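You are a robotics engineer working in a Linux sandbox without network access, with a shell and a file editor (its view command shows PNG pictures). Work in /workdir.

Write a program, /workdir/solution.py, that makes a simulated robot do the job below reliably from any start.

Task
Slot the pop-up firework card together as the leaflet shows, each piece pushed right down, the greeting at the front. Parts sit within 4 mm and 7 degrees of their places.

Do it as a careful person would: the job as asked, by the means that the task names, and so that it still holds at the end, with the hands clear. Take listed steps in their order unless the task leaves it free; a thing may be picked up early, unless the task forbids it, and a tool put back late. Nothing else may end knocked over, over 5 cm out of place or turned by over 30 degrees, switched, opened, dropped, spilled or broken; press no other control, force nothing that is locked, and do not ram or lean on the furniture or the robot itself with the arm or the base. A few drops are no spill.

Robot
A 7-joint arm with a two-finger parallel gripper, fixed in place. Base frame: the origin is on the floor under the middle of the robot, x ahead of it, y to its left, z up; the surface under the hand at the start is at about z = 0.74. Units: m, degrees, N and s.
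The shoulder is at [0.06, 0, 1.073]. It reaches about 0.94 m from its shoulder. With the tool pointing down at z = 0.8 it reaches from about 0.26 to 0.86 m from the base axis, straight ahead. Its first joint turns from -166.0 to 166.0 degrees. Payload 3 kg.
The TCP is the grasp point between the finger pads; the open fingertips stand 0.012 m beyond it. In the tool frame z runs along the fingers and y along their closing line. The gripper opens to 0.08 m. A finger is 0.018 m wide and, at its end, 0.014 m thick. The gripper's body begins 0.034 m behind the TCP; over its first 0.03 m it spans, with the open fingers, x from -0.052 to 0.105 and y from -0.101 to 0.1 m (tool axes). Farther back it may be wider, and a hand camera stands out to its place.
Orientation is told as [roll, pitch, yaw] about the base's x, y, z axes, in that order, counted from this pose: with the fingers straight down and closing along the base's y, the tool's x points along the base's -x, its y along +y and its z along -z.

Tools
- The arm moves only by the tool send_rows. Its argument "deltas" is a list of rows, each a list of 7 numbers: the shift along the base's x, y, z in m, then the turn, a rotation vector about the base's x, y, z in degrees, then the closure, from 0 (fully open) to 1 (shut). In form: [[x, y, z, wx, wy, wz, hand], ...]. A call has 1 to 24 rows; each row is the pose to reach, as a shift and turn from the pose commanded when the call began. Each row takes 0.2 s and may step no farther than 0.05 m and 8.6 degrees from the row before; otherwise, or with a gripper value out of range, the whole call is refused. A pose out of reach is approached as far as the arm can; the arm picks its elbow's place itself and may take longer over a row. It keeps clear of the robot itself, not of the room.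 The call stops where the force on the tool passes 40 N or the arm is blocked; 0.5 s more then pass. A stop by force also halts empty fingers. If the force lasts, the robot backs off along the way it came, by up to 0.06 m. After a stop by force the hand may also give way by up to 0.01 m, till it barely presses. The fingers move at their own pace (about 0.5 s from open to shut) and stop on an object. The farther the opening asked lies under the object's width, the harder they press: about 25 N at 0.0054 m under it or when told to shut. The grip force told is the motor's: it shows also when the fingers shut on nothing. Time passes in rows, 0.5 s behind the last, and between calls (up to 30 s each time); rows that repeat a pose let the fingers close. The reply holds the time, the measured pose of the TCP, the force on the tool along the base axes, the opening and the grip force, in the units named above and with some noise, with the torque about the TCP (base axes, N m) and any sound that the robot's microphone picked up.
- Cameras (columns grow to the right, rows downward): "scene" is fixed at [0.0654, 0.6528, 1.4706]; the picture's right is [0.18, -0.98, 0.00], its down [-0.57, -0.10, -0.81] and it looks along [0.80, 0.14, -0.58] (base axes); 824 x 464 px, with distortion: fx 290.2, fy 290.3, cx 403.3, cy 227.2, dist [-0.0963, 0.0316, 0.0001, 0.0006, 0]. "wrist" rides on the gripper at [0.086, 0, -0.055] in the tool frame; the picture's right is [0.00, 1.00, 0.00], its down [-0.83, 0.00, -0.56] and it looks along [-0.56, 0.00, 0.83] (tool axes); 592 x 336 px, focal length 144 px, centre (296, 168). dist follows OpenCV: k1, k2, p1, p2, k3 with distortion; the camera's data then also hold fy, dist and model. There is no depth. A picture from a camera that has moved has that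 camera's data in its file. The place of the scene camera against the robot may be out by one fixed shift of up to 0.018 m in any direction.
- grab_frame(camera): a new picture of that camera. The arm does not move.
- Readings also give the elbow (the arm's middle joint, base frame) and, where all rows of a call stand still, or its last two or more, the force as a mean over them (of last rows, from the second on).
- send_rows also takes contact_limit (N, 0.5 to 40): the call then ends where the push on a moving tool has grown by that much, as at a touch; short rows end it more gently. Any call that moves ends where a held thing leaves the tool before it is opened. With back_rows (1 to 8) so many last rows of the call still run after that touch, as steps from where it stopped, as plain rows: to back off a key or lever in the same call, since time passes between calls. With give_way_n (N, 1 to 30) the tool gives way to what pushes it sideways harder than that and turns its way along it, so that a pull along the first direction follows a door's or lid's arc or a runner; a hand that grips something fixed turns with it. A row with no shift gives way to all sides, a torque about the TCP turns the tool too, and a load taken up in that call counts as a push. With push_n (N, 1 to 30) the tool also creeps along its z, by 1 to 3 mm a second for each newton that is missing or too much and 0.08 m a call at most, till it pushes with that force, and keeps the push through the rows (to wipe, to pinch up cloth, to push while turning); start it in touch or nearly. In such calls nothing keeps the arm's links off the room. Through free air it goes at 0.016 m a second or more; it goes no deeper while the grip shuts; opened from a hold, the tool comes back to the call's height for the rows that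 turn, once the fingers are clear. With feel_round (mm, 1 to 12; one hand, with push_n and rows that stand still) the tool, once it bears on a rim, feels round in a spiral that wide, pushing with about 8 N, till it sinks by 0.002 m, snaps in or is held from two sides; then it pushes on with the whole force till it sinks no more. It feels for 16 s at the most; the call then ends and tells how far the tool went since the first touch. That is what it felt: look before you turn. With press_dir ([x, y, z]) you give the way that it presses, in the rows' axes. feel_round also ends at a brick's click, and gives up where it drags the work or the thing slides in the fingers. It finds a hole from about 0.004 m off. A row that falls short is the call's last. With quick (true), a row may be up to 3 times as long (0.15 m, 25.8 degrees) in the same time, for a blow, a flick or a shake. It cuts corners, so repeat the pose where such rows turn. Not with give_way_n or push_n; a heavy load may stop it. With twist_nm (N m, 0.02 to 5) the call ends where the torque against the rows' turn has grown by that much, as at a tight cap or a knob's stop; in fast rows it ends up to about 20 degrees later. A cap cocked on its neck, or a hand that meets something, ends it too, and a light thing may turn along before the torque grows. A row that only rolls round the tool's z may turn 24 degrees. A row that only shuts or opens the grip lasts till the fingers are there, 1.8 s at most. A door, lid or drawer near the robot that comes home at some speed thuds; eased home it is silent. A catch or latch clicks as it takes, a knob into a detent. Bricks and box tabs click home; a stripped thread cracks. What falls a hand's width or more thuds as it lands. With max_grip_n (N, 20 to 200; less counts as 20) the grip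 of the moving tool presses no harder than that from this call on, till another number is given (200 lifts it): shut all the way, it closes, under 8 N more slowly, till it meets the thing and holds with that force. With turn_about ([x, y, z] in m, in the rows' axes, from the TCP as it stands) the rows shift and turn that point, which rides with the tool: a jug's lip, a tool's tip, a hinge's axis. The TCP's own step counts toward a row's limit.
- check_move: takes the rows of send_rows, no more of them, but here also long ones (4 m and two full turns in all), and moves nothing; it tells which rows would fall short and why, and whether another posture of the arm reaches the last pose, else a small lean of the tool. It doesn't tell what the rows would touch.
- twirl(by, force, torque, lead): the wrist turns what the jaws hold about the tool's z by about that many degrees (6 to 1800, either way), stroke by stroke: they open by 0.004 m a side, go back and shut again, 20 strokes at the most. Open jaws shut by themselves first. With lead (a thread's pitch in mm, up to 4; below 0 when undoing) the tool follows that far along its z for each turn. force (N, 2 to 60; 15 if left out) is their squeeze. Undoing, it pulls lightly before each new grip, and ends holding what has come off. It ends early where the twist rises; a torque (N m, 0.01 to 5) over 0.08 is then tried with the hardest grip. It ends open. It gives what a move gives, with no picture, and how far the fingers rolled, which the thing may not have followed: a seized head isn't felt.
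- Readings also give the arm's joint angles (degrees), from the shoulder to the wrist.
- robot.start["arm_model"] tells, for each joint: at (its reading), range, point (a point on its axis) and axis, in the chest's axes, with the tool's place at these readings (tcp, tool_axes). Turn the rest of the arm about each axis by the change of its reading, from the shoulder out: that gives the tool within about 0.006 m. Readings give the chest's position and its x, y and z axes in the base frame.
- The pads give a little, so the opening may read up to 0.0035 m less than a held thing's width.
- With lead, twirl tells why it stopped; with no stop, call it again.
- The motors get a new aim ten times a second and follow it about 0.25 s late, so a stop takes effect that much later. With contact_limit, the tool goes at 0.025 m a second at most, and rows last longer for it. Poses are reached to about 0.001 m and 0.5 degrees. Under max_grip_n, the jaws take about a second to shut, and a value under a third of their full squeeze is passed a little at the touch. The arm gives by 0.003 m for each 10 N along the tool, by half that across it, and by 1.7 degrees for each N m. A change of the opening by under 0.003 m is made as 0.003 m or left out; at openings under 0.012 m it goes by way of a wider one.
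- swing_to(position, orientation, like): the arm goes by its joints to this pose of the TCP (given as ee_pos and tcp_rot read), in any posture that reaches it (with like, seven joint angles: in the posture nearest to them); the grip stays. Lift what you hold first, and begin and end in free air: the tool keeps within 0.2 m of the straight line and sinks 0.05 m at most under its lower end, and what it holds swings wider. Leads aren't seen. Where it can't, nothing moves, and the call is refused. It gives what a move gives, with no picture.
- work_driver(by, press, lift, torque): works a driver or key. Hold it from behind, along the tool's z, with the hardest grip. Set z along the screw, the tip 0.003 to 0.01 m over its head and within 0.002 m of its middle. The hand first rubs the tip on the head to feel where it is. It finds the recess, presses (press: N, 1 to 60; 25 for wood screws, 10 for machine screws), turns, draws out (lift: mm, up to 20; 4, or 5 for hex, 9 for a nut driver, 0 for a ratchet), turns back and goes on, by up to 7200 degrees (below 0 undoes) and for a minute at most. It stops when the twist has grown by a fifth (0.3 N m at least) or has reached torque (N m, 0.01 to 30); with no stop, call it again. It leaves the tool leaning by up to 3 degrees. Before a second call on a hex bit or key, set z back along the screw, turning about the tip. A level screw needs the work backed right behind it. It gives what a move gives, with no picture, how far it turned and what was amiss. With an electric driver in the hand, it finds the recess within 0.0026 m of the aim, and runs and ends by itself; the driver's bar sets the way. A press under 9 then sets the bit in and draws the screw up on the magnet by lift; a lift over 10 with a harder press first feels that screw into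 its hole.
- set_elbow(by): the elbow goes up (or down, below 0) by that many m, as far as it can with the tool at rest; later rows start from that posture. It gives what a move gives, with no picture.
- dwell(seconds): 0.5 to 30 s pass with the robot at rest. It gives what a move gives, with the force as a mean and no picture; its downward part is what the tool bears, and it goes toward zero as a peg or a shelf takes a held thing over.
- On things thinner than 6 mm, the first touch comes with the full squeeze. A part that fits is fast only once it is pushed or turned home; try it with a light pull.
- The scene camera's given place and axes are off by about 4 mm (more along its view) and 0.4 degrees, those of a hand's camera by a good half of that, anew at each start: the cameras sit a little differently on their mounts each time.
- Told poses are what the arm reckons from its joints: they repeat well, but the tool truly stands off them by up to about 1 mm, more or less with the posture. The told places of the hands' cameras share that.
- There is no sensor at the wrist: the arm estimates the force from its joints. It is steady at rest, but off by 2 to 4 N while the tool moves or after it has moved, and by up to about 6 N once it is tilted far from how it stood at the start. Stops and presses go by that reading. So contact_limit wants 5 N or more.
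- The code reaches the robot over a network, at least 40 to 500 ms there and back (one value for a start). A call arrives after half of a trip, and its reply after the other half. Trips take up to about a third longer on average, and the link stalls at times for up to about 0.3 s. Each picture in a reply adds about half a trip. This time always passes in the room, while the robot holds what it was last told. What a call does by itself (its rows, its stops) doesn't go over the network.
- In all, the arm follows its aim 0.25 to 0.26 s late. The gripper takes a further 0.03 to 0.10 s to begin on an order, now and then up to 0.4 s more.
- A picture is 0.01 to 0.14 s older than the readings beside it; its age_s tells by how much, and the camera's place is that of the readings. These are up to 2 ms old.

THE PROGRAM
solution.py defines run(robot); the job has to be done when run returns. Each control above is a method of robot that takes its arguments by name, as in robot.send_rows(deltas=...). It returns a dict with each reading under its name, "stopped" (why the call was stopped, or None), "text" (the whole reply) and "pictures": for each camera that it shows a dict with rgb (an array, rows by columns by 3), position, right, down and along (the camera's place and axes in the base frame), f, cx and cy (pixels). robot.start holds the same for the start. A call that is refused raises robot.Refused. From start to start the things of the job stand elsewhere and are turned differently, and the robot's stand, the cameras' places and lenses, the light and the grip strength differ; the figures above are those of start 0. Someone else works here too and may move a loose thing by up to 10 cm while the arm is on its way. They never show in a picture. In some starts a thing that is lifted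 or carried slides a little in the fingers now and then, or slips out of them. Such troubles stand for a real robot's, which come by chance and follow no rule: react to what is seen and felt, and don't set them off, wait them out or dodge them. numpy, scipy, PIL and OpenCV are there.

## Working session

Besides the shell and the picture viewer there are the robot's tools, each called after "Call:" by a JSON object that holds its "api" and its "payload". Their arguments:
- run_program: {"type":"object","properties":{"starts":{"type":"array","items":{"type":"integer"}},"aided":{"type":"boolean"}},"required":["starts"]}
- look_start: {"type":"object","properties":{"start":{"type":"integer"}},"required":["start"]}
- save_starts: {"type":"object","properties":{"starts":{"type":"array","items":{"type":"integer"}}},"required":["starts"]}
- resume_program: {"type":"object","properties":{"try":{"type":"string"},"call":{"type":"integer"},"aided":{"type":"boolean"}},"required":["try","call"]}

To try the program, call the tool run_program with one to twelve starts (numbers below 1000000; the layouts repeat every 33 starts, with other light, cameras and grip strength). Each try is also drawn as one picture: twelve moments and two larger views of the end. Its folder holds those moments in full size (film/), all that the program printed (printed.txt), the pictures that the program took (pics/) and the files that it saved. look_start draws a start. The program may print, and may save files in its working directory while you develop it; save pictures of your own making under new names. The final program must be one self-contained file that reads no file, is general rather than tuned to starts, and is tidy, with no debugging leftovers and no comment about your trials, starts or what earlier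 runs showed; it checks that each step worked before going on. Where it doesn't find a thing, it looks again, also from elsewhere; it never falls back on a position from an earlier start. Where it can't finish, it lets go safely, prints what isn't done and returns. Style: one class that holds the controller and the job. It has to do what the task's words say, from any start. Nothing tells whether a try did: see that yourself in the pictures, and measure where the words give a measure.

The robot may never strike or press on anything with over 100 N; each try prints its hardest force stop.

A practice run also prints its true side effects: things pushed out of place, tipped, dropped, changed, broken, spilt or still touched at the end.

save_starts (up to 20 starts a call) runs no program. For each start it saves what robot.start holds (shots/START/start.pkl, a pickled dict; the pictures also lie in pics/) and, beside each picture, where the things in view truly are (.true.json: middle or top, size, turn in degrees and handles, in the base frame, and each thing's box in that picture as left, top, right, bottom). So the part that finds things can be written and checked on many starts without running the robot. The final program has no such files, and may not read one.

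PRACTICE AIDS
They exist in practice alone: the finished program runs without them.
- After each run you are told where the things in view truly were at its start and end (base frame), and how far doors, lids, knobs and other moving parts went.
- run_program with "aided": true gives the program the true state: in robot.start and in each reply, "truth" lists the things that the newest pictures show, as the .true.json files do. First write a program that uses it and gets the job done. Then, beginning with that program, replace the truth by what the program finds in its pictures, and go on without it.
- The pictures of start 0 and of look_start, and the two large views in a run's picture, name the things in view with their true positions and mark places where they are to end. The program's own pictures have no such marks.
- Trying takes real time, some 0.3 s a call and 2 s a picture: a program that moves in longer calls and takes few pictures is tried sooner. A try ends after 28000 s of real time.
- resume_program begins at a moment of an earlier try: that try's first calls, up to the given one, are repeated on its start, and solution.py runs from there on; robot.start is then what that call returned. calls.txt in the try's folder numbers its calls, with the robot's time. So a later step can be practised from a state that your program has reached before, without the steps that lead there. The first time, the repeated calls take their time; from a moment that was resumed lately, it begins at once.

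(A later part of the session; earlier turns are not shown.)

```bash
cd /workdir && sed -n 1,480p core.py
```

```text
"""Slots the pop-up firework card together, guided by the wrist camera and by touch.

A pose on the table is (x, y, yaw). In a thing's own frame x points to the right, y to the back
and z up from the table. The hand's frame is the base frame turned with the tool, at the TCP.
"""
import itertools
from functools import partial
from types import SimpleNamespace as Record

import cv2
import numpy as np
from scipy.spatial import ConvexHull, cKDTree
from scipy.spatial.transform import Rotation

MM = 1e-3
UP = np.array([0.0, 0.0, 1.0])
TABLE = 0.74
REACH = 0.78  # how far from the shoulder's axis the upright hand may work
STRETCH = 0.987  # the share of its straight length that the arm may use
CLEAR = 0.945  # a height of the TCP that clears everything on the table
WIDE = 0.08  # the full opening of the fingers
BODY = 34 * MM  # how far the gripper's body is above the TCP

# The leaflet's rows from front to back: name, height in mm, colours from left to right.
LEAFLET = (("short", 63.5, ("pink", "yellow", "teal")),
           ("medium", 89.5, ("yellow", "teal", "pink")),
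           ("tall", 115.5, ("teal", "pink", "yellow")))
# For each colour its hue and the least saturation that sets it off from wood and grey.
TINTS = {"pink": (340, 0.15), "yellow": (44, 0.42), "teal": (178, 0.06)}
HEAD = 17.5 * MM  # the radius of a cut-out's burst
JOINT = 16 * MM * UP  # where a piece bears on its seat, from its foot
# Free places left of the cut-out board, where a fallen piece is laid flat and where it is stood up.
LAY, STAND = np.array([-190, -100, 0]) * MM, np.array([-125, -95, 0]) * MM


def heading(yaw):
    return np.array([np.cos(np.radians(yaw)), np.sin(np.radians(yaw)), 0.0])


def wrap(angle, period=360):
    return (angle + period / 2) % period - period / 2


def unit(vectors):
    return vectors / np.maximum(np.linalg.norm(vectors, axis=-1, keepdims=True), 1e-9)


def turned(angles):
    return Rotation.from_euler("xyz", angles, degrees=True)


def angles_of(turn):
    return turn.as_euler("xyz", degrees=True)


def to_world(pose, points):
    axes = np.array([heading(pose[2]), heading(pose[2] + 90), UP])
    return np.asarray(points, float) @ axes + [pose[0], pose[1], TABLE]


def to_local(pose, points):
    axes = np.array([heading(pose[2]), heading(pose[2] + 90), UP])
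    return (np.asarray(points, float) - [pose[0], pose[1], TABLE]) @ axes.T


def box(x, y, length, width, low, high):
    """The two corners, in m, of a box whose middle, size and heights are in mm."""
    return np.array([[x - length / 2, y - width / 2, low], [x + length / 2, y + width / 2, high]]) * MM


def edge_points(boxes, spacing=3 * MM):
    """Points along the edges of boxes: place, direction, and the way out of the box."""
    found = []
    for corners, axis, (i, j) in itertools.product(boxes, range(3), np.ndindex(2, 2)):
        a, b = (axis + 1) % 3, (axis + 2) % 3
        low, high = corners[0, axis] + 2 * MM, corners[1, axis] - 2 * MM
        for t in np.linspace(low, high, int(max(high - low, 0) / spacing + 0.99)):
            row = np.zeros((3, 3))
            row[0, [axis, a, b]] = t, corners[i, a], corners[j, b]
            row[1, axis] = 1
            row[2, [a, b]] = 2 * i - 1, 2 * j - 1
            found.append(row)
    return np.array(found)


def blocked(starts, end, boxes):
    """Which of the straight lines from starts to end pass through one of the boxes."""
    step = np.where(np.abs(end - starts) < 1e-9, 1e-9, end - starts)
    t = (np.asarray(boxes)[None] - starts[:, None, None]) / step[:, None, None]
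    enter, leave = t.min(2).max(2), t.max(2).min(2)
    return ((leave > np.maximum(enter, 0)) & (enter < 1)).any(1)


def distance(pose, corners, points):
    """The least level distance from a box to the points, negative where one lies inside it."""
    local = to_local(pose, points).reshape(-1, 3)[:, :2]
    out = np.maximum(corners[0, :2] - local, local - corners[1, :2])
    return np.min(np.linalg.norm(np.maximum(out, 0), axis=1) + np.minimum(out.max(1), 0), initial=1.0)


def outline(thing, pose):
    low, high = thing.boxes[0]
    t = np.linspace(0, 1, 12)[:, None]
    corners = np.array([low, [high[0], low[1], 0], [high[0], high[1], 0], [low[0], high[1], 0]])
    return to_world(pose, np.vstack([a + t * (b - a) for a, b in zip(corners, np.roll(corners, 1, 0))]))


def hand_room(tcp, yaw, tops):
    """The level distance from the gripper's body and camera to the tops that stand as high as they do."""
    tops = tops[tops[:, 2] > tcp[2] + BODY - 6 * MM]
    parts = box(0, 0, 104, 202, 0, 0), box(-81, 0, 58, 110, 0, 0)
    return min(distance([*tcp[:2], yaw], part, tops) for part in parts)


def hand_points(width, slack=6):
    """Points that fill the hand and the way of its fingers, as they close by slack on a thing of this width, in mm."""
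    parts = [(box(0, 0, 104, 202, 34, 74), 8), (box(-81, 0, 58, 110, 34, 74), 8)]
    for side, (thickness, low, high) in itertools.product((-1, 1), ((14 + slack, -12, 6), (24 + slack, 6, 34))):
        parts.append((box(0, side * (width + thickness) / 2, 18, thickness, low, high), 5))
    ticks = [[np.linspace(a, b, int((b - a) / (step * MM)) + 2) for a, b in corners.T] for corners, step in parts]
    return np.vstack([np.stack(np.meshgrid(*axes), -1).reshape(-1, 3) for axes in ticks])


def sunk(points, blocks, margin=1.5 * MM):
    """How far points have to rise to clear the table and these boxes, each of which comes with its pose."""
    depths = [TABLE - points[:, 2].min()]
    for pose, (low, high) in blocks:
        local = to_local(pose, points)
        over = ((local[:, :2] > low[:2] - margin) & (local[:, :2] < high[:2] + margin)).all(1)
        depths.append(high[2] - local[over, 2].min(initial=1.0))
    return max(depths)


def sample(image, pixels, method=cv2.INTER_CUBIC):
    pixels = np.asarray(pixels, np.float32)
    flat = pixels.reshape(len(pixels), -1, 2)
    values = cv2.remap(image, flat, None, method, borderMode=cv2.BORDER_REPLICATE)
    return values.reshape(pixels.shape[:-1] + image.shape[2:])


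def make_view(picture, gap):
    """A wrist picture, balanced on the grey of the room, with its slopes in linear light."""
    rgb = picture["rgb"].astype(np.float32)
    room = rgb[:210].reshape(-1, 3)
    room = room[room.sum(1) > 0.6 * np.median(room.sum(1))]
    warmth = (room[:, 0] - room[:, 2]) / room.sum(1)
    rgb = rgb / np.median(room[warmth <= np.percentile(warmth, 40)], 0)
    tones = cv2.GaussianBlur(cv2.cvtColor(rgb ** 2.2 / 2.2, cv2.COLOR_RGB2YCrCb), (0, 0), 0.6)
    return Record(rgb=rgb, light=cv2.GaussianBlur(rgb.mean(2), (0, 0), 2) + 0.1, slopes=np.gradient(tones, axis=(1, 0)),
                  gap=gap, f=picture["f"], centre=np.array([picture["cx"], picture["cy"]]) - 0.5,
                  place=np.array(picture["position"], float),
                  axes=np.array([picture["right"], picture["down"], picture["along"]], float))


def camera(view, mount):
    """The camera's place and axes; mount is its shift and turn from where it is told to sit."""
    return view.place + mount[:3] @ view.axes, Rotation.from_rotvec(mount[3:], degrees=True).as_matrix().T @ view.axes


def project(view, mount, points):
    place, axes = camera(view, mount)
    local = (points - place) @ axes.T
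    return view.centre + view.f * local[..., :2] / np.maximum(local[..., 2:], 1e-3)


def in_sight(view, pixels):
    """Which pixels lie in the picture and are not covered by the gripper."""
    u, v = np.abs(pixels[..., 0] - view.centre[0]), pixels[..., 1] - view.centre[1]
    finger = (v > 36) & (u > 690 * view.gap - 5) & (u < 28 + 790 * view.gap + (v - 36) * (0.5 + 5.3 * view.gap))
    return (u < view.centre[0] - 5) & (v > 5 - view.centre[1]) & (v < 118) & ~finger


def wood(rgb):
    return np.clip(((rgb[..., 0] - rgb[..., 2]) / (rgb.sum(-1) + 0.3) - 0.05) / 0.03, -1, 1)


def navy(rgb):
    return np.clip(np.minimum((0.55 - rgb[..., :2].mean(-1)) / 0.15, (rgb[..., 2] - rgb[..., 0] + 0.05) / 0.05), -1, 1)


def cream(rgb, width):
    """Whitish strips, less than so many pixels wide, that are brighter than what lies to either side."""
    red, blue = rgb[..., 0], rgb[..., 2]
    crest = cv2.morphologyEx(blue, cv2.MORPH_TOPHAT, cv2.getStructuringElement(cv2.MORPH_ELLIPSE, (width, width)))
    return np.tanh(crest / 0.22) * np.clip((0.27 - np.abs(blue / (np.abs(red) + 0.01) - 0.97)) / 0.12, 0, 1)


def night(rgb):
    blueness = (rgb[..., 2] - rgb[..., 0]) / (0.12 * np.abs(rgb.sum(-1)) + 0.01)
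    return np.clip((0.75 - rgb[..., :2].min(-1)) / 0.3, 0, 1) * np.clip(blueness, 0, 1)


def tinted(rgb, colour):
    hue, saturation, value = np.moveaxis(cv2.cvtColor(np.maximum(rgb, 0), cv2.COLOR_RGB2HSV), -1, 0)
    middle, least = TINTS[colour]
    return (np.clip((35 - np.abs(wrap(hue - middle))) / 15, 0, 1) * np.clip((saturation - least) / 0.18, 0, 1)
            * np.clip((value - 0.1) / 0.1, 0, 1))


def visible_edges(view, mount, thing, pose, rough):
    """The edge points of a thing that this view shows, with their pixels and outward normals."""
    place, along, out = np.moveaxis(thing.edges, 1, 0)
    eye = to_local(pose, camera(view, mount)[0])
    lifted = place + 0.3 * MM * out * np.where(place[:, 2:] < 1e-6, [1, 1, -1], 1)
    pixels = project(view, mount, to_world(pose, place))
    tangent = project(view, mount, to_world(pose, place + MM * along)) - pixels
    length = np.linalg.norm(tangent, axis=1)
    normal = tangent[:, ::-1] * [1, -1] / np.maximum(length, 1e-9)[:, None]
    outward = project(view, mount, to_world(pose, place + 0.1 * MM * out)) - pixels
    normal *= np.where((outward * normal).sum(1) < 0, -1, 1)[:, None]
    faces = ((eye - place) * out > 0).sum(1)
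    creases = len(thing.boxes) > 1 and not rough
    keep = in_sight(view, pixels) & ~blocked(lifted, eye, thing.boxes) & (length > 0.1)
    keep &= (faces == 1) | (creases & (faces == 2))
    if rough:
        keep &= place[:, 2] <= thing.boxes[0][1, 2]
        keep &= (np.abs(place[:, :2]) > thing.boxes[0][1, :2] - MM).any(1)
    place, pixels, normal = place[keep], pixels[keep], normal[keep]
    keep = np.ones(len(place), bool)
    if creases and len(place):
        i, j = cKDTree(pixels).query_pairs(3.5, output_type="ndarray").T
        apart = np.abs(((pixels[i] - pixels[j]) * normal[i]).sum(1))
        crowded = (np.abs((normal[i] * normal[j]).sum(1)) > 0.9) & (apart > 0.3) & (apart < 2.5)
        keep[i[crowded]] = keep[j[crowded]] = False
    return place[keep], pixels[keep], normal[keep]


def find_edges(view, pixels, normal, reach, material=None):
    """For each point the offset along its normal to the best step in the picture, and that step's height.

    With a material, the step sought is the one where that material ends.
    """
    steps = np.arange(-reach, reach + 0.01, 0.25)
    line = pixels[:, None] + steps[:, None] * normal[:, None]
    if material:
        inner, outer = (material(sample(view.rgb, line + side * normal[:, None])) for side in (-1.5, 1.5))
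        height = 0.1 * cv2.GaussianBlur(np.maximum(inner - outer, 0), (13, 1), 3)
    else:
        slope = sum(sample(view.slopes[k], line) * normal[:, None, k:k + 1] for k in (0, 1))
        height = np.linalg.norm(slope, axis=2) / sample(view.light, pixels)[:, None]
    peak = (height[:, 1:-1] >= height[:, :-2]) & (height[:, 1:-1] > height[:, 2:])
    best = np.argmax(peak * height[:, 1:-1] * np.exp(-(steps[1:-1] / reach) ** 2), 1)
    rows = np.arange(len(best))
    a, b, c = (height[rows, best + k] for k in range(3))
    return steps[best + 1] + 0.125 * np.clip((a - c) / np.minimum(a - 2 * b + c, -1e-9), -1, 1), b * peak[rows, best]


def fit(thing, pose, views, mount, rough=(), fine=(4, 2.5, 1.5, 1.5), calibrate=False):
    """Moves a thing until its edges lie on those of the views; gives pose, mount and the share of edges found."""
    x = np.r_[pose, mount]
    free = 9 if calibrate else 3
    scale = np.array([MM, MM, 0.3, MM, MM, MM, 0.2, 0.2, 0.2])[:free]
    prior = np.array([0.01, 0.01, 0.01, 0.1, 0.1, 0.1, 0.25, 0.25, 0.25])[:free]
    share = 0.0
    for reach, material in [(r, thing.material) for r in rough] + [(r, None) for r in fine]:
        matches, height = [], []
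        for view in views:
            place, pixels, normal = visible_edges(view, x[3:], thing, x[:3], material is not None)
            if len(place):
                offset, step = find_edges(view, pixels, normal, reach, material)
                matches.append((view, place, pixels + offset[:, None] * normal, normal))
                height.extend(step)
        if len(height) < 60:
            return x[:3], x[3:], 0.0

        def misses(x):
            return np.concatenate([((project(view, x[3:], to_world(x[:3], place)) - seen) * normal).sum(1)
                                   for view, place, seen, normal in matches])

        height = np.array(height)
        slopes = np.array([misses(x + np.pad(step, (0, 9 - free))) - misses(x) for step in np.diag(scale)]).T
        for _ in range(5):
            miss = misses(x)
            weight = height ** 2 / (height ** 2 + 0.05 ** 2) / (1 + (miss / (0.25 * reach)) ** 2) ** 2
            pull = prior * np.r_[0, 0, 0, x[3:free] / scale[3:]]
            x[:free] -= scale * np.linalg.solve(slopes.T @ (slopes * weight[:, None]) + np.diag(prior),
                                                slopes.T @ (weight * miss) + pull)
        share = float(np.mean((np.abs(misses(x)) < 0.6) & (height > 0.02)))
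    return x[:3], x[3:], share


def search(thing, views, mount, centre, radius, cell=4 * MM):
    """The likeliest places and yaws of a thing, judged by its material in a plan of the table."""
    size = thing.boxes[0][1]
    ticks = np.arange(-radius - 0.2, radius + 0.2, cell)
    x, y = np.meshgrid(ticks + centre[0], ticks + centre[1])
    total, seen = np.zeros(x.shape), np.zeros(x.shape)
    for view in views:
        pixels = project(view, mount, np.dstack([x, y, np.full(x.shape, TABLE + min(size[2], 0.025))]))
        shown = in_sight(view, pixels)
        total += shown * thing.material(sample(view.rgb, pixels))
        seen += shown
    plan = np.float32(total / np.maximum(seen, 1))
    dx, dy = np.meshgrid(*[np.arange(-48, 49) * cell] * 2)
    yaws, scores = np.arange(0, 180, 5), []
    for yaw in yaws:
        c, s = heading(yaw)[:2]
        beyond = np.maximum(np.abs(dx * c + dy * s) - size[0], np.abs(dy * c - dx * s) - size[1])
        inside, rim, ring = beyond < 0, (beyond < 0) & (beyond > -0.016), (beyond > 0) & (beyond < 0.02)
        kernel = inside / inside.sum() + rim / rim.sum() - 2 * ring / ring.sum()
        scores.append(cv2.filter2D(plan, -1, np.float32(kernel) / 4))
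    best, turn = np.max(scores, 0), np.argmax(scores, 0)
    best[np.hypot(x - centre[0], y - centre[1]) > radius] = -1
    poses = []
    while len(poses) < 4 and best.max() > 0.3:
        i = np.unravel_index(np.argmax(best), best.shape)
        poses.append(np.array([x[i], y[i], yaws[turn[i]]]))
        best[np.hypot(x - x[i], y - y[i]) < 0.08] = -1
    return poses


def overlap(view, mount, mask, points, outward):
    """How well sets of contour points part a mask's inside from its outside, from -1 to 1."""
    inner, outer = (project(view, mount, points + side * outward) for side in (-1, 1))
    return np.mean((sample(mask, inner) - sample(mask, outer)) * in_sight(view, inner), -1)


def find_top(views, mount, pose, place, piece, span=12):
    """How well the top of an upright piece shows near where it should, and how far off it is along x and y."""
    shifts = np.array([(x, y, 0) for x, y in itertools.product(np.arange(-span, span + 0.1, 0.75), repeat=2)]) * MM
    points, outward = np.moveaxis(piece.contour[piece.contour[:, 0, 2] > piece.height - 1.8 * HEAD], 1, 0)
    points = to_world(pose, place + shifts[:, None] + points)
    outward = outward @ [heading(pose[2]), heading(pose[2] + 90), UP]
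    scores = []
    for view in views:
        eye = to_local(pose, camera(view, mount)[0]) - place - piece.height * UP
        shown = in_sight(view, project(view, mount, points)).mean()
        if abs(eye[1]) > 0.35 * np.linalg.norm(eye) and shown > 0.6:
            mask = cv2.GaussianBlur(piece.material(view.rgb), (0, 0), 0.7)
            scores.append(np.mean([overlap(view, mount, mask, points, r * MM * outward) for r in (2, 3.8)], 0) / shown)
    score = np.mean(scores, 0) if scores else np.zeros(len(shifts))
    weight = np.exp((score - score.max()) / 0.02)
    return score.max(), weight @ shifts / weight.sum()


def faces_of(pose, corners):
    """The four sides and the top of a box, as polygons."""
    (a, b, low), (c, d, high) = corners
    ring = [(a, b), (c, b), (c, d), (a, d)]
    sides = [[(*p, low), (*q, low), (*q, high), (*p, high)] for p, q in zip(ring, ring[1:] + ring)]
    return [to_world(pose, face) for face in sides + [[(*p, high) for p in ring]]]


def clues(view, mount, material, faces, rim):
    """Two pictures: where a material shows that the known faces don't account for, and how far the sight is free.

    Each face is a flat polygon, and comes with whether it may itself show that material.
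    """
    place, axes = camera(view, mount)
    depth, alike = np.ones(view.rgb.shape[:2], np.float32), np.zeros(view.rgb.shape[:2], np.uint8)
    for corners, same in faces:
        v, u = np.nonzero(cv2.fillPoly(np.zeros_like(alike), [np.int32(8 * project(view, mount, corners))], 1, shift=3))
        normal = np.linalg.svd(corners - corners.mean(0))[2][2]
        rays = np.c_[(np.c_[u, v] - view.centre) / view.f, np.ones(len(u))] @ axes
        far = np.abs((corners[0] - place) @ normal) / np.maximum(np.abs(rays @ normal), 1e-6)
        far = np.minimum(far, ((corners - place) @ axes[2]).max())
        alike[v, u] = np.where(far < depth[v, u], same, alike[v, u])
        depth[v, u] = np.minimum(far, depth[v, u])
    free = in_sight(view, np.dstack(np.indices(depth.shape)[::-1])) & (cv2.dilate(alike, np.ones((rim, rim))) == 0)
    return cv2.GaussianBlur(material(view.rgb) * free, (0, 0), 0.7), depth * free


def find_loose(views, mount, sign, centre, faces):
    """Searches near a centre for the sign of a fallen piece, among the known faces of all other things.

    Gives how well it shows, the place of the piece's foot and its rotation.
    """
    def evidence(places, turns, bands):
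        axes = turns.as_matrix().transpose(0, 2, 1)
        points, outward = places[:, None] + (sign.contour[:, 0] - sign.pivot) @ axes, sign.contour[:, 1] @ axes
        total, weight = 0, 0
        for view, (mask, depth) in zip(views, pictures):
            eye, (_, _, along) = camera(view, mount)
            normal, ray = axes[:, None, 1 + sign.upright], unit(places - eye)[:, None]
            facing = (ray * normal).sum(2, keepdims=True)
            rim = unit(outward * facing - normal * (outward * ray).sum(2, keepdims=True)) * np.sign(facing)
            for band in bands:
                inner = project(view, mount, points - band * MM * outward)
                outer = project(view, mount, points + band * MM * (outward if sign.upright else rim))
                seen = sample(depth, inner, cv2.INTER_NEAREST) > (points - eye) @ along - 8 * MM
                seen = seen * np.clip(np.abs(facing[..., 0]) / 0.35, sign.edge_on, 1) / len(bands)
                total += np.mean(seen * (sample(mask, inner) - sample(mask, outer)), 1)
                weight += seen.mean(1)
        low = points[..., 2].min(1) - sign.upright * sign.pivot[2] - TABLE
        odd = 10 * np.maximum(-low, 0) + 5 * np.maximum(low - 0.055, 0) + 0.3 * np.maximum(-axes[:, 2, 2] - 0.7, 0)
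        return (total - 0.1 * weight) / len(views) - odd, total / (weight + 0.2 * len(views)) - odd

    random = np.random.default_rng(0)
    pictures = [clues(view, mount, sign.material, faces, 5 - 2 * sign.upright) for view in views]
    grid = np.mgrid[-120:120:4, -120:120:4, 2:130:4].reshape(3, 60, -1).transpose(1, 2, 0) * MM + [*centre[:2], TABLE]
    shown = [sample(cv2.GaussianBlur(mask, (0, 0), 2.5 - sign.upright), project(view, mount, grid))
             for view, (mask, _) in zip(views, pictures)]
    solid = np.maximum(np.sort(shown, 0)[1:].mean(0).ravel(), 1e-3) ** 5
    places = random.choice(grid.reshape(-1, 3), 9000, p=solid / solid.sum())
    angles, play = random.uniform(-180, 180, places.shape), np.array([2, 2, 6]) * sign.play
    angles[:2500, :2], angles[2500:5000, :2], angles[5000:6500, :2] = (0, 0), (90, 0), (0, 86)
    if sign.upright:
        angles, play = random.normal(size=places.shape) ** 3 * [0, 5, 1000], np.array([0, 0.7, 0.7])
    turns = turned(angles)
    best, _ = evidence(places, turns, sign.bands[:1])
    stages = (300, 16, 5, sign.bands[:1]), (40, 40, 2.5, sign.bands[1:2]), (10, 100, 1, sign.bands[1:])
    for count, rounds, spread, bands in stages:
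        keep = np.argsort(-best)[:count]
        places, turns = places[keep], turns[keep]
        for _ in range(rounds):
            parents = np.tile(np.arange(count), 7)
            steps = spread * random.uniform(0.1, 1, (7 * count, 1)) ** 2 * random.normal(size=(7 * count, 6))
            leap = random.normal(size=(count, 1)) * [26, 0, 0, 0, 0, 0]
            steps[-count:] = leap if sign.upright else [0, 0, 0, 0, 180 / play[1], 0]
            steps[:count] = 0
            places = places[parents] + turns[parents].apply(steps[:, :3] * MM)
            turns = turns[parents] * Rotation.from_rotvec(steps[:, 3:] * play, degrees=True)
            best, clarity = evidence(places, turns, bands)
            keep = np.argmax(best.reshape(7, count), 0) * count + np.arange(count)
            places, turns, best, clarity = places[keep], turns[keep], best[keep], clarity[keep]
    i = np.argmax(best)
    return clarity[i], places[i] - turns[i].apply(sign.pivot), turns[i]


def find_slide(view, mount, tcp, angles, piece, foot):
    """How a held piece has moved in the fingers: forward, up, and its pitch about the TCP in degrees.

    The camera sees the piece edge-on, as a light or dark strip whose two ends tell this.
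    """
    def ends(slide):
        moved = turned((0, slide[2], 0)).apply(piece.ends + foot) + [slide[0], 0, slide[1]]
        return project(view, mount, tcp + turned(angles).apply(moved))

    def solve(spread, seen):
        slide, used = np.zeros(3), slice(2 - len(seen), 2)
        for _ in range(3):
            slopes = np.array([(ends(slide + 0.1 * step) - ends(slide))[used] @ way * 10 for step in np.diag(spread)]).T
            miss = (seen - ends(slide)[used]) @ way + slopes @ (slide / spread)
            slide = spread * (slopes.T @ np.linalg.solve(slopes @ slopes.T + 0.3 ** 2 * np.eye(len(seen)), miss))
        return slide

    def end(guess, outward, reach):
        for span, material in ((reach, lambda rgb: shade * np.log(np.abs(rgb.mean(-1)) + 0.05)), (1.5, None)):
            guess = guess + find_edges(view, guess[None], outward[None], span, material)[0] * outward
        return guess

    shade = -1 if piece.material is night else 1
    doubt = 1 if piece.lost is None else 3
    loose, firm = np.array([0.5 * doubt * MM, 5 * MM, 2.0]), doubt * np.array([0.4 * MM, 0.35 * MM, 0.2])
    bottom, top = ends([0, -4 * MM, 0])
    way = (top - bottom) / np.linalg.norm(top - bottom)
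    top = end(top, way, 18)
    bottom = end(ends(solve(loose * [1, 1, 0.1], np.array([top])))[0], -way, 5)
    slide = solve(loose, np.array([bottom, top]))
    return slide if slide[1] < -1.5 * MM or abs(slide[2] * foot[2]) > 0.09 else solve(firm, np.array([bottom, top]))


def in_hand(tcp, axes, point, up):
    """Where a point of a gripped piece lies in the hand's frame, and the hand's pitch at which its up is upright."""
    point, up = axes.inv().apply([point - tcp, up])
    return point * [1, 0, 1], -np.degrees(np.arctan2(up[0], up[2]))


def make_thing(name, material, boxes, handle=None):
    """A thing on the table. handle is where along y it may be pinched, and how wide it is there, in mm."""
    return Record(name=name, material=material, boxes=boxes, edges=edge_points(boxes), handle=handle, pose=None)


def make_contour(corners, spacing=6):
    """Points and outward normals along an upright polygon, whose corners (x, z) are in mm and go round clockwise."""
    corners, contour = np.insert(corners, 1, 0, axis=1), []
    for a, b in zip(corners, np.roll(corners, -1, 0)):
        length = np.linalg.norm(b - a)
        contour += [((a + t * (b - a)) * MM, np.cross(b - a, [0, 1, 0]) / length)
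                    for count in [round(length / spacing)] for t in (np.arange(count) + 0.5) / max(count, 1)]
    return np.array(contour)


def make_piece(name, material, holder, home, slot, size, depth, turn=180, lean=0):
    """A flat piece; lengths in mm. depth is that of the grip under its top, turn the hand's yaw on holder and base.

    From the middle of its foot are told: its ends, the corners between which the camera sees it in the fingers;
    its holds (x, z, the axis along which the fingers close, width); and its signs, the outlines by which it is found.
    """
    width, height = size
```

Call:
{"api": "run_program", "payload": {"starts": [100,101,102,103,104,105,106,107,108,109]}}

```text
start 100: the program ran to its end; ended at 747 s after 550 calls; force stops 0; side effects: none; picture: runs/067_start100/film.png
truly, at the start (base frame, m): pop-up card base middle [0.513, 0.348, 0.765], turned -117.0 degrees; slotted card strut middle [0.698, 0.258, 0.763], turned 21.0 degrees; slotted card strut middle [0.719, 0.202, 0.763], turned 21.0 degrees; slotted card strut middle [0.74, 0.146, 0.763], turned 21.0 degrees; short firework cut-out middle [0.297, 0.53, 0.781], turned -45.0 degrees; short firework cut-out middle [0.344, 0.484, 0.781], turned -45.0 degrees; short firework cut-out middle [0.25, 0.577, 0.781], turned -45.0 degrees; medium firework cut-out middle [0.397, 0.537, 0.794], turned -45.0 degrees; medium firework cut-out middle [0.303, 0.63, 0.794], turned -45.0 degrees; medium firework cut-out middle [0.35, 0.583, 0.794], turned -45.0 degrees; tall firework cut-out middle [0.358, 0.684, 0.807], turned -45.0 degrees; tall firework cut-out middle [0.451, 0.591, 0.807], turned -45.0 degrees; tall firework cut-out middle [0.404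, 0.638, 0.807], turned -45.0 degrees; night sky backdrop middle [0.834, 0.245, 0.818], turned -69.0 degrees; cut-out board middle [0.35, 0.583, 0.751], turned -45.0 degrees; strut board middle [0.757, 0.216, 0.751], turned -69.0 degrees
truly, at the end (base frame, m): pop-up card base middle [0.517, 0.353, 0.765], turned -46.0 degrees; slotted card strut middle [0.489, 0.382, 0.776], turned 44.0 degrees; slotted card strut middle [0.517, 0.353, 0.776], turned 44.0 degrees; slotted card strut middle [0.545, 0.325, 0.776], turned 44.0 degrees; short firework cut-out middle [0.462, 0.355, 0.798], turned -46.0 degrees; short firework cut-out middle [0.489, 0.327, 0.798], turned -46.0 degrees; short firework cut-out middle [0.518, 0.298, 0.798], turned -46.0 degrees; medium firework cut-out middle [0.478, 0.371, 0.811], turned -46.0 degrees; medium firework cut-out middle [0.506, 0.343, 0.811], turned -46.0 degrees; medium firework cut-out middle [0.535, 0.313, 0.811], turned -46.0 degrees; tall firework cut-out middle [0.496, 0.388, 0.824], turned -46.0 degrees; tall firework cut-out middle [0.524, 0.36, 0.824], turned -46.0 degrees; tall firework cut-out middle [0.552, 0.331, 0.824], turned -46.0 degrees; night sky backdrop middle [0.545, 0.38, 0.835], turned -46.0 degrees; strut board middle [0.756, 0.215, 0.751], turned -70.0 degrees; cut-out board middle [0.35, 0.583, 0.751], turned -45.0 degrees

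start 101: the program ran to its end; ended at 703 s after 533 calls; force stops 0; side effects: none; picture: runs/067_start101/film.png
truly, at the start (base frame, m): pop-up card base middle [0.552, 0.376, 0.765], turned 108.0 degrees; slotted card strut middle [0.662, 0.202, 0.763], turned 55.0 degrees; slotted card strut middle [0.711, 0.167, 0.763], turned 55.0 degrees; slotted card strut middle [0.76, 0.133, 0.763], turned 55.0 degrees; short firework cut-out middle [0.332, 0.499, 0.781], turned -43.0 degrees; short firework cut-out middle [0.381, 0.454, 0.781], turned -43.0 degrees; short firework cut-out middle [0.284, 0.543, 0.781], turned -43.0 degrees; medium firework cut-out middle [0.432, 0.509, 0.794], turned -43.0 degrees; medium firework cut-out middle [0.335, 0.598, 0.794], turned -43.0 degrees; medium firework cut-out middle [0.383, 0.553, 0.794], turned -43.0 degrees; tall firework cut-out middle [0.387, 0.655, 0.807], turned -43.0 degrees; tall firework cut-out middle [0.484, 0.565, 0.807], turned -43.0 degrees; tall firework cut-out middle [0.436, 0.61, 0.807], turned -43.0 degrees; night sky backdrop middle [0.782, 0.267, 0.818], turned -35.0 degrees; cut-out board middle [0.383, 0.553, 0.751], turned -43.0 degrees
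truly, at the end (base frame, m): pop-up card base middle [0.558, 0.373, 0.765], turned -42.0 degrees; slotted card strut middle [0.529, 0.4, 0.776], turned 48.0 degrees; slotted card strut middle [0.559, 0.373, 0.776], turned 48.0 degrees; slotted card strut middle [0.588, 0.346, 0.776], turned 48.0 degrees; short firework cut-out middle [0.503, 0.372, 0.798], turned -42.0 degrees; short firework cut-out middle [0.533, 0.344, 0.798], turned -42.0 degrees; short firework cut-out middle [0.562, 0.318, 0.798], turned -42.0 degrees; medium firework cut-out middle [0.518, 0.389, 0.811], turned -42.0 degrees; medium firework cut-out middle [0.548, 0.362, 0.811], turned -42.0 degrees; medium firework cut-out middle [0.578, 0.335, 0.811], turned -42.0 degrees; tall firework cut-out middle [0.535, 0.407, 0.824], turned -42.0 degrees; tall firework cut-out middle [0.565, 0.38, 0.824], turned -42.0 degrees; tall firework cut-out middle [0.594, 0.353, 0.824], turned -42.0 degrees; night sky backdrop middle [0.585, 0.402, 0.835], turned -42.0 degrees; strut board middle [0.734, 0.2, 0.751], turned -35.0 degrees; cut-out board middle [0.383, 0.553, 0.751], turned -43.0 degrees

start 102: the program ran to its end; ended at 643 s after 534 calls; force stops 0; side effects: none; picture: runs/067_start102/film.png
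truly, at the start (base frame, m): pop-up card base middle [0.533, 0.447, 0.765], turned 38.0 degrees; slotted card strut middle [0.663, 0.3, 0.763], turned 13.0 degrees; slotted card strut middle [0.676, 0.241, 0.763], turned 13.0 degrees; slotted card strut middle [0.689, 0.183, 0.763], turned 13.0 degrees; short firework cut-out middle [0.299, 0.532, 0.781], turned -40.0 degrees; short firework cut-out middle [0.349, 0.489, 0.781], turned -40.0 degrees; short firework cut-out middle [0.249, 0.575, 0.781], turned -40.0 degrees; medium firework cut-out middle [0.398, 0.547, 0.794], turned -40.0 degrees; medium firework cut-out middle [0.297, 0.632, 0.794], turned -40.0 degrees; medium firework cut-out middle [0.348, 0.589, 0.794], turned -40.0 degrees; tall firework cut-out middle [0.347, 0.691, 0.807], turned -40.0 degrees; tall firework cut-out middle [0.448, 0.605, 0.807], turned -40.0 degrees; tall firework cut-out middle [0.397, 0.648, 0.807], turned -40.0 degrees; night sky backdrop middle [0.795, 0.268, 0.818], turned -77.0 degrees; strut board middle [0.715, 0.25, 0.751], turned -77.0 degrees
truly, at the end (base frame, m): pop-up card base middle [0.546, 0.439, 0.765], turned -40.0 degrees; slotted card strut middle [0.515, 0.465, 0.776], turned 50.0 degrees; slotted card strut middle [0.546, 0.439, 0.776], turned 50.0 degrees; slotted card strut middle [0.577, 0.413, 0.776], turned 50.0 degrees; short firework cut-out middle [0.491, 0.434, 0.798], turned -40.0 degrees; short firework cut-out middle [0.521, 0.409, 0.798], turned -39.0 degrees; short firework cut-out middle [0.553, 0.383, 0.798], turned -40.0 degrees; medium firework cut-out middle [0.506, 0.453, 0.811], turned -40.0 degrees; medium firework cut-out middle [0.536, 0.427, 0.811], turned -40.0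 degrees; medium firework cut-out middle [0.567, 0.401, 0.811], turned -40.0 degrees; tall firework cut-out middle [0.521, 0.472, 0.824], turned -40.0 degrees; tall firework cut-out middle [0.552, 0.446, 0.824], turned -40.0 degrees; tall firework cut-out middle [0.583, 0.42, 0.824], turned -40.0 degrees; night sky backdrop middle [0.571, 0.469, 0.835], turned -40.0 degrees; strut board middle [0.705, 0.247, 0.751], turned -77.0 degrees; cut-out board middle [0.348, 0.589, 0.751], turned -40.0 degrees

start 103: the program ran to its end; ended at 1098 s after 692 calls; force stops 0; side effects: none; picture: runs/067_start103/film.png
truly, at the start (base frame, m): pop-up card base middle [0.604, 0.366, 0.765], turned -13.0 degrees; slotted card strut middle [0.743, 0.191, 0.763], turned 47.0 degrees; slotted card strut middle [0.787, 0.15, 0.763], turned 47.0 degrees; slotted card strut middle [0.831, 0.109, 0.763], turned 47.0 degrees; short firework cut-out middle [0.417, 0.489, 0.781], turned -41.0 degrees; short firework cut-out middle [0.466, 0.446, 0.781], turned -41.0 degrees; short firework cut-out middle [0.367, 0.533, 0.781], turned -41.0 degrees; medium firework cut-out middle [0.516, 0.502, 0.794], turned -41.0 degrees; medium firework cut-out middle [0.417, 0.589, 0.794], turned -41.0 degrees; medium firework cut-out middle [0.466, 0.545, 0.794], turned -41.0 degrees; tall firework cut-out middle [0.467, 0.647, 0.807], turned -41.0 degrees; tall firework cut-out middle [0.566, 0.56, 0.807], turned -41.0 degrees; tall firework cut-out middle [0.517, 0.603, 0.807], turned -41.0 degrees; night sky backdrop middle [0.871, 0.24, 0.818], turned -43.0 degrees; cut-out board middle [0.466, 0.545, 0.751], turned -41.0 degrees
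truly, at the end (base frame, m): pop-up card base middle [0.628, 0.347, 0.765], turned -40.0 degrees; slotted card strut middle [0.597, 0.373, 0.776], turned 50.0 degrees; slotted card strut middle [0.628, 0.348, 0.776], turned 50.0 degrees; slotted card strut middle [0.659, 0.322, 0.776], turned 50.0 degrees; short firework cut-out middle [0.572, 0.344, 0.798], turned -40.0 degrees; short firework cut-out middle [0.603, 0.318, 0.798], turned -40.0 degrees; short firework cut-out middle [0.634, 0.292, 0.798], turned -40.0 degrees; medium firework cut-out middle [0.587, 0.362, 0.811], turned -40.0 degrees; medium firework cut-out middle [0.618, 0.336, 0.811], turned -40.0 degrees; medium firework cut-out middle [0.649, 0.31, 0.811], turned -40.0 degrees; tall firework cut-out middle [0.603, 0.381, 0.824], turned -40.0 degrees; tall firework cut-out middle [0.634, 0.355, 0.824], turned -40.0 degrees; tall firework cut-out middle [0.665, 0.329, 0.824], turned -40.0 degrees; night sky backdrop middle [0.654, 0.378, 0.835], turned -40.0 degrees; strut board middle [0.815, 0.182, 0.751], turned -42.0 degrees; cut-out board middle [0.465, 0.544, 0.751], turned -41.0 degrees
Trouble: the medium teal cut-out slipped out of the fingers.

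start 104: the program ran to its end; ended at 816 s after 538 calls; force stops 0; side effects: none; picture: runs/067_start104/film.png
truly, at the start (base frame, m): pop-up card base middle [0.702, 0.354, 0.765], turned 170.0 degrees; slotted card strut middle [0.815, 0.199, 0.763], turned 23.0 degrees; slotted card strut middle [0.838, 0.143, 0.763], turned 23.0 degrees; slotted card strut middle [0.861, 0.088, 0.763], turned 23.0 degrees; short firework cut-out middle [0.449, 0.457, 0.781], turned -37.0 degrees; short firework cut-out middle [0.502, 0.417, 0.781], turned -37.0 degrees; short firework cut-out middle [0.397, 0.497, 0.781], turned -37.0 degrees; medium firework cut-out middle [0.547, 0.477, 0.794], turned -37.0 degrees; medium firework cut-out middle [0.442, 0.557, 0.794], turned -37.0 degrees; medium firework cut-out middle [0.495, 0.517, 0.794], turned -37.0 degrees; tall firework cut-out middle [0.489, 0.618, 0.807], turned -37.0 degrees; tall firework cut-out middle [0.594, 0.538, 0.807], turned -37.0 degrees; tall firework cut-out middle [0.541, 0.578, 0.807], turned -37.0 degrees; night sky backdrop middle [0.951, 0.191, 0.818], turned -67.0 degrees; cut-out board middle [0.495, 0.517, 0.751], turned -37.0 degrees
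truly, at the end (base frame, m): pop-up card base middle [0.689, 0.364, 0.765], turned -37.0 degrees; slotted card strut middle [0.657, 0.388, 0.776], turned 53.0 degrees; slotted card strut middle [0.689, 0.364, 0.776], turned 53.0 degrees; slotted card strut middle [0.721, 0.339, 0.776], turned 53.0 degrees; short firework cut-out middle [0.634, 0.357, 0.798], turned -37.0 degrees; short firework cut-out middle [0.666, 0.332, 0.798], turned -37.0 degrees; short firework cut-out middle [0.699, 0.307, 0.798], turned -37.0 degrees; medium firework cut-out middle [0.648, 0.375, 0.811], turned -37.0 degrees; medium firework cut-out middle [0.684, 0.351, 0.811], turned -37.0 degrees; medium firework cut-out middle [0.712, 0.326, 0.811], turned -37.0 degrees; tall firework cut-out middle [0.663, 0.396, 0.824], turned -37.0 degrees; tall firework cut-out middle [0.695, 0.371, 0.824], turned -37.0 degrees; tall firework cut-out middle [0.726, 0.347, 0.824], turned -37.0 degrees; night sky backdrop middle [0.888, 0.297, 0.741], turned -54.0 degrees; strut board middle [0.74, 0.133, 0.751], turned -66.0 degrees; pop-up card leaflet middle [0.868, 0.58, 0.873], turned -48.0 degrees
Not finished: the hand did not get to [0.827 0.311 0.937]: out of reach.
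Not in the card: backdrop
While withdrawing: the hand did not get to [0.822 0.259 1.   ]: out of reach.

start 105: the program ran to its end; ended at 801 s after 540 calls; force stops 0; side effects: none; picture: runs/067_start105/film.png
truly, at the start (base frame, m): pop-up card base middle [0.57, 0.3, 0.765], turned 146.0 degrees; slotted card strut middle [0.68, 0.161, 0.763], turned 33.0 degrees; slotted card strut middle [0.713, 0.111, 0.763], turned 33.0 degrees; slotted card strut middle [0.746, 0.061, 0.763], turned 33.0 degrees; short firework cut-out middle [0.316, 0.445, 0.781], turned -38.0 degrees; short firework cut-out middle [0.368, 0.405, 0.781], turned -38.0 degrees; short firework cut-out middle [0.264, 0.486, 0.781], turned -38.0 degrees; medium firework cut-out middle [0.414, 0.464, 0.794], turned -38.0 degrees; medium firework cut-out middle [0.31, 0.545, 0.794], turned -38.0 degrees; medium firework cut-out middle [0.362, 0.504, 0.794], turned -38.0 degrees; tall firework cut-out middle [0.358, 0.606, 0.807], turned -38.0 degrees; tall firework cut-out middle [0.462, 0.524, 0.807], turned -38.0 degrees; tall firework cut-out middle [0.41, 0.565, 0.807], turned -38.0 degrees; night sky backdrop middle [0.815, 0.178, 0.818], turned -57.0 degrees; cut-out board middle [0.362, 0.504, 0.751], turned -38.0 degrees
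truly, at the end (base frame, m): pop-up card base middle [0.571, 0.303, 0.765], turned -38.0 degrees; slotted card strut middle [0.54, 0.327, 0.776], turned 52.0 degrees; slotted card strut middle [0.572, 0.303, 0.776], turned 52.0 degrees; slotted card strut middle [0.603, 0.278, 0.776], turned 52.0 degrees; short firework cut-out middle [0.516, 0.297, 0.798], turned -38.0 degrees; short firework cut-out middle [0.547, 0.273, 0.798], turned -38.0 degrees; short firework cut-out middle [0.579, 0.247, 0.798], turned -39.0 degrees; medium firework cut-out middle [0.532, 0.317, 0.811], turned -38.0 degrees; medium firework cut-out middle [0.563, 0.29, 0.811], turned -38.0 degrees; medium firework cut-out middle [0.594, 0.265, 0.811], turned -38.0 degrees; tall firework cut-out middle [0.546, 0.335, 0.824], turned -38.0 degrees; tall firework cut-out middle [0.577, 0.31, 0.824], turned -38.0 degrees; tall firework cut-out middle [0.609, 0.285, 0.824], turned -38.0 degrees; night sky backdrop middle [0.596, 0.333, 0.835], turned -38.0 degrees; strut board middle [0.746, 0.133, 0.751], turned -57.0 degrees; cut-out board middle [0.362, 0.503, 0.751], turned -38.0 degrees

start 106: the program ran to its end; ended at 871 s after 565 calls; force stops 0; side effects: none; picture: runs/067_start106/film.png
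truly, at the start (base frame, m): pop-up card base middle [0.664, 0.316, 0.765], turned 82.0 degrees; slotted card strut middle [0.716, 0.139, 0.763], turned 52.0 degrees; slotted card strut middle [0.763, 0.102, 0.763], turned 52.0 degrees; slotted card strut middle [0.811, 0.065, 0.763], turned 52.0 degrees; short firework cut-out middle [0.371, 0.474, 0.781], turned -46.0 degrees; short firework cut-out middle [0.417, 0.427, 0.781], turned -46.0 degrees; short firework cut-out middle [0.325, 0.522, 0.781], turned -46.0 degrees; medium firework cut-out middle [0.471, 0.479, 0.794], turned -46.0 degrees; medium firework cut-out middle [0.379, 0.574, 0.794], turned -46.0 degrees; medium firework cut-out middle [0.425, 0.526, 0.794], turned -46.0 degrees; tall firework cut-out middle [0.435, 0.627, 0.807], turned -46.0 degrees; tall firework cut-out middle [0.526, 0.532, 0.807], turned -46.0 degrees; tall firework cut-out middle [0.481, 0.58, 0.807], turned -46.0 degrees; night sky backdrop middle [0.839, 0.199, 0.818], turned -38.0 degrees; cut-out board middle [0.425, 0.526, 0.751], turned -46.0 degrees
truly, at the end (base frame, m): pop-up card base middle [0.652, 0.334, 0.765], turned -46.0 degrees; slotted card strut middle [0.625, 0.363, 0.776], turned 44.0 degrees; slotted card strut middle [0.653, 0.334, 0.776], turned 44.0 degrees; slotted card strut middle [0.68, 0.306, 0.776], turned 44.0 degrees; short firework cut-out middle [0.597, 0.336, 0.798], turned -46.0 degrees; short firework cut-out middle [0.624, 0.308, 0.798], turned -46.0 degrees; short firework cut-out middle [0.652, 0.279, 0.798], turned -46.0 degrees; medium firework cut-out middle [0.613, 0.353, 0.811], turned -46.0 degrees; medium firework cut-out middle [0.641, 0.324, 0.811], turned -46.0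 degrees; medium firework cut-out middle [0.669, 0.295, 0.811], turned -46.0 degrees; tall firework cut-out middle [0.632, 0.37, 0.824], turned -46.0 degrees; tall firework cut-out middle [0.66, 0.341, 0.824], turned -46.0 degrees; tall firework cut-out middle [0.687, 0.312, 0.824], turned -46.0 degrees; night sky backdrop middle [0.681, 0.362, 0.835], turned -46.0 degrees; strut board middle [0.789, 0.134, 0.751], turned -38.0 degrees; pop-up card leaflet middle [0.801, 0.573, 0.873], turned -43.0 degrees

start 107: the program ran to its end; ended at 733 s after 571 calls; force stops 0; side effects: none; picture: runs/067_start107/film.png
truly, at the start (base frame, m): pop-up card base middle [0.424, 0.418, 0.765], turned 17.0 degrees; slotted card strut middle [0.51, 0.235, 0.763], turned 59.0 degrees; slotted card strut middle [0.561, 0.203, 0.763], turned 59.0 degrees; slotted card strut middle [0.612, 0.172, 0.763], turned 59.0 degrees; short firework cut-out middle [0.156, 0.538, 0.781], turned -40.0 degrees; short firework cut-out middle [0.207, 0.495, 0.781], turned -40.0 degrees; short firework cut-out middle [0.106, 0.58, 0.781], turned -40.0 degrees; medium firework cut-out middle [0.255, 0.552, 0.794], turned -40.0 degrees; medium firework cut-out middle [0.155, 0.638, 0.794], turned -40.0 degrees; medium firework cut-out middle [0.205, 0.595, 0.794], turned -40.0 degrees; tall firework cut-out middle [0.204, 0.696, 0.807], turned -40.0 degrees; tall firework cut-out middle [0.305, 0.611, 0.807], turned -40.0 degrees; tall firework cut-out middle [0.255, 0.653, 0.807], turned -40.0 degrees; night sky backdrop middle [0.625, 0.308, 0.818], turned -31.0 degrees; cut-out board middle [0.205, 0.595, 0.751], turned -40.0 degrees
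truly, at the end (base frame, m): pop-up card base middle [0.423, 0.424, 0.765], turned -40.0 degrees; slotted card strut middle [0.392, 0.45, 0.776], turned 50.0 degrees; slotted card strut middle [0.423, 0.424, 0.776], turned 50.0 degrees; slotted card strut middle [0.453, 0.398, 0.776], turned 50.0 degrees; short firework cut-out middle [0.367, 0.421, 0.798], turned -40.0 degrees; short firework cut-out middle [0.397, 0.394, 0.798], turned -40.0 degrees; short firework cut-out middle [0.428, 0.369, 0.798], turned -40.0 degrees; medium firework cut-out middle [0.381, 0.439, 0.811], turned -40.0 degrees; medium firework cut-out middle [0.413, 0.412, 0.811], turned -40.0 degrees; medium firework cut-out middle [0.444, 0.386, 0.811], turned -40.0 degrees; tall firework cut-out middle [0.398, 0.457, 0.824], turned -40.0 degrees; tall firework cut-out middle [0.429, 0.431, 0.824], turned -40.0 degrees; tall firework cut-out middle [0.459, 0.405, 0.824], turned -40.0 degrees; night sky backdrop middle [0.448, 0.454, 0.835], turned -40.0 degrees; strut board middle [0.58, 0.238, 0.751], turned -31.0 degrees; cut-out board middle [0.205, 0.594, 0.751], turned -40.0 degrees
Trouble: the short pink cut-out slipped out of the fingers.

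start 108: the program ran to its end; ended at 809 s after 632 calls; force stops 0; side effects: none; picture: runs/067_start108/film.png
truly, at the start (base frame, m): pop-up card base middle [0.582, 0.296, 0.765], turned 100.0 degrees; slotted card strut middle [0.734, 0.209, 0.763], turned 31.0 degrees; slotted card strut middle [0.765, 0.158, 0.763], turned 31.0 degrees; slotted card strut middle [0.795, 0.106, 0.763], turned 31.0 degrees; short firework cut-out middle [0.362, 0.465, 0.781], turned -38.0 degrees; short firework cut-out middle [0.414, 0.424, 0.781], turned -38.0 degrees; short firework cut-out middle [0.311, 0.506, 0.781], turned -38.0 degrees; medium firework cut-out middle [0.461, 0.483, 0.794], turned -38.0 degrees; medium firework cut-out middle [0.357, 0.565, 0.794], turned -38.0 degrees; medium firework cut-out middle [0.409, 0.524, 0.794], turned -38.0 degrees; tall firework cut-out middle [0.404, 0.625, 0.807], turned -38.0 degrees; tall firework cut-out middle [0.508, 0.544, 0.807], turned -38.0 degrees; tall firework cut-out middle [0.456, 0.584, 0.807], turned -38.0 degrees; night sky backdrop middle [0.87, 0.22, 0.818], turned -59.0 degrees; strut board middle [0.799, 0.178, 0.751], turned -59.0 degrees
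truly, at the end (base frame, m): pop-up card base middle [0.583, 0.313, 0.765], turned -39.0 degrees; slotted card strut middle [0.552, 0.338, 0.776], turned 51.0 degrees; slotted card strut middle [0.583, 0.313, 0.776], turned 51.0 degrees; slotted card strut middle [0.614, 0.288, 0.776], turned 51.0 degrees; short firework cut-out middle [0.529, 0.306, 0.798], turned -39.0 degrees; short firework cut-out middle [0.559, 0.282, 0.798], turned -39.0 degrees; short firework cut-out middle [0.59, 0.257, 0.798], turned -39.0 degrees; medium firework cut-out middle [0.542, 0.325, 0.811], turned -39.0 degrees; medium firework cut-out middle [0.573, 0.3, 0.811], turned -39.0 degrees; medium firework cut-out middle [0.604, 0.275, 0.811], turned -39.0 degrees; tall firework cut-out middle [0.558, 0.345, 0.824], turned -39.0 degrees; tall firework cut-out middle [0.589, 0.32, 0.824], turned -39.0 degrees; tall firework cut-out middle [0.62, 0.295, 0.824], turned -39.0 degrees; night sky backdrop middle [0.608, 0.343, 0.835], turned -39.0 degrees; strut board middle [0.797, 0.177, 0.751], turned -60.0 degrees; cut-out board middle [0.409, 0.524, 0.751], turned -38.0 degrees

start 109: the program ran to its end; ended at 794 s after 619 calls; force stops 0; side effects: none; picture: runs/067_start109/film.png
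truly, at the start (base frame, m): pop-up card base middle [0.489, 0.42, 0.765], turned -127.0 degrees; slotted card strut middle [0.706, 0.272, 0.763], turned 43.0 degrees; slotted card strut middle [0.747, 0.229, 0.763], turned 43.0 degrees; slotted card strut middle [0.788, 0.185, 0.763], turned 43.0 degrees; short firework cut-out middle [0.334, 0.57, 0.781], turned -44.0 degrees; short firework cut-out middle [0.381, 0.524, 0.781], turned -44.0 degrees; short firework cut-out middle [0.286, 0.615, 0.781], turned -44.0 degrees; medium firework cut-out middle [0.433, 0.578, 0.794], turned -44.0 degrees; medium firework cut-out middle [0.338, 0.669, 0.794], turned -44.0 degrees; medium firework cut-out middle [0.386, 0.624, 0.794], turned -44.0 degrees; tall firework cut-out middle [0.391, 0.725, 0.807], turned -44.0 degrees; tall firework cut-out middle [0.486, 0.633, 0.807], turned -44.0 degrees; tall firework cut-out middle [0.439, 0.679, 0.807], turned -44.0 degrees; night sky backdrop middle [0.837, 0.312, 0.818], turned -47.0 degrees
truly, at the end (base frame, m): pop-up card base middle [0.492, 0.424, 0.765], turned -43.0 degrees; slotted card strut middle [0.463, 0.452, 0.776], turned 47.0 degrees; slotted card strut middle [0.492, 0.424, 0.776], turned 47.0 degrees; slotted card strut middle [0.521, 0.397, 0.776], turned 47.0 degrees; short firework cut-out middle [0.436, 0.423, 0.798], turned -43.0 degrees; short firework cut-out middle [0.466, 0.396, 0.798], turned -43.0 degrees; short firework cut-out middle [0.494, 0.369, 0.798], turned -43.0 degrees; medium firework cut-out middle [0.452, 0.44, 0.811], turned -43.0 degrees; medium firework cut-out middle [0.481, 0.414, 0.811], turned -43.0 degrees; medium firework cut-out middle [0.51, 0.386, 0.811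], turned -43.0 degrees; tall firework cut-out middle [0.469, 0.459, 0.824], turned -43.0 degrees; tall firework cut-out middle [0.499, 0.431, 0.824], turned -43.0 degrees; tall firework cut-out middle [0.527, 0.404, 0.824], turned -43.0 degrees; night sky backdrop middle [0.521, 0.455, 0.835], turned -43.0 degrees; cut-out board middle [0.376, 0.606, 0.751], turned -44.0 degrees; strut board middle [0.776, 0.258, 0.751], turned -46.0 degrees
```

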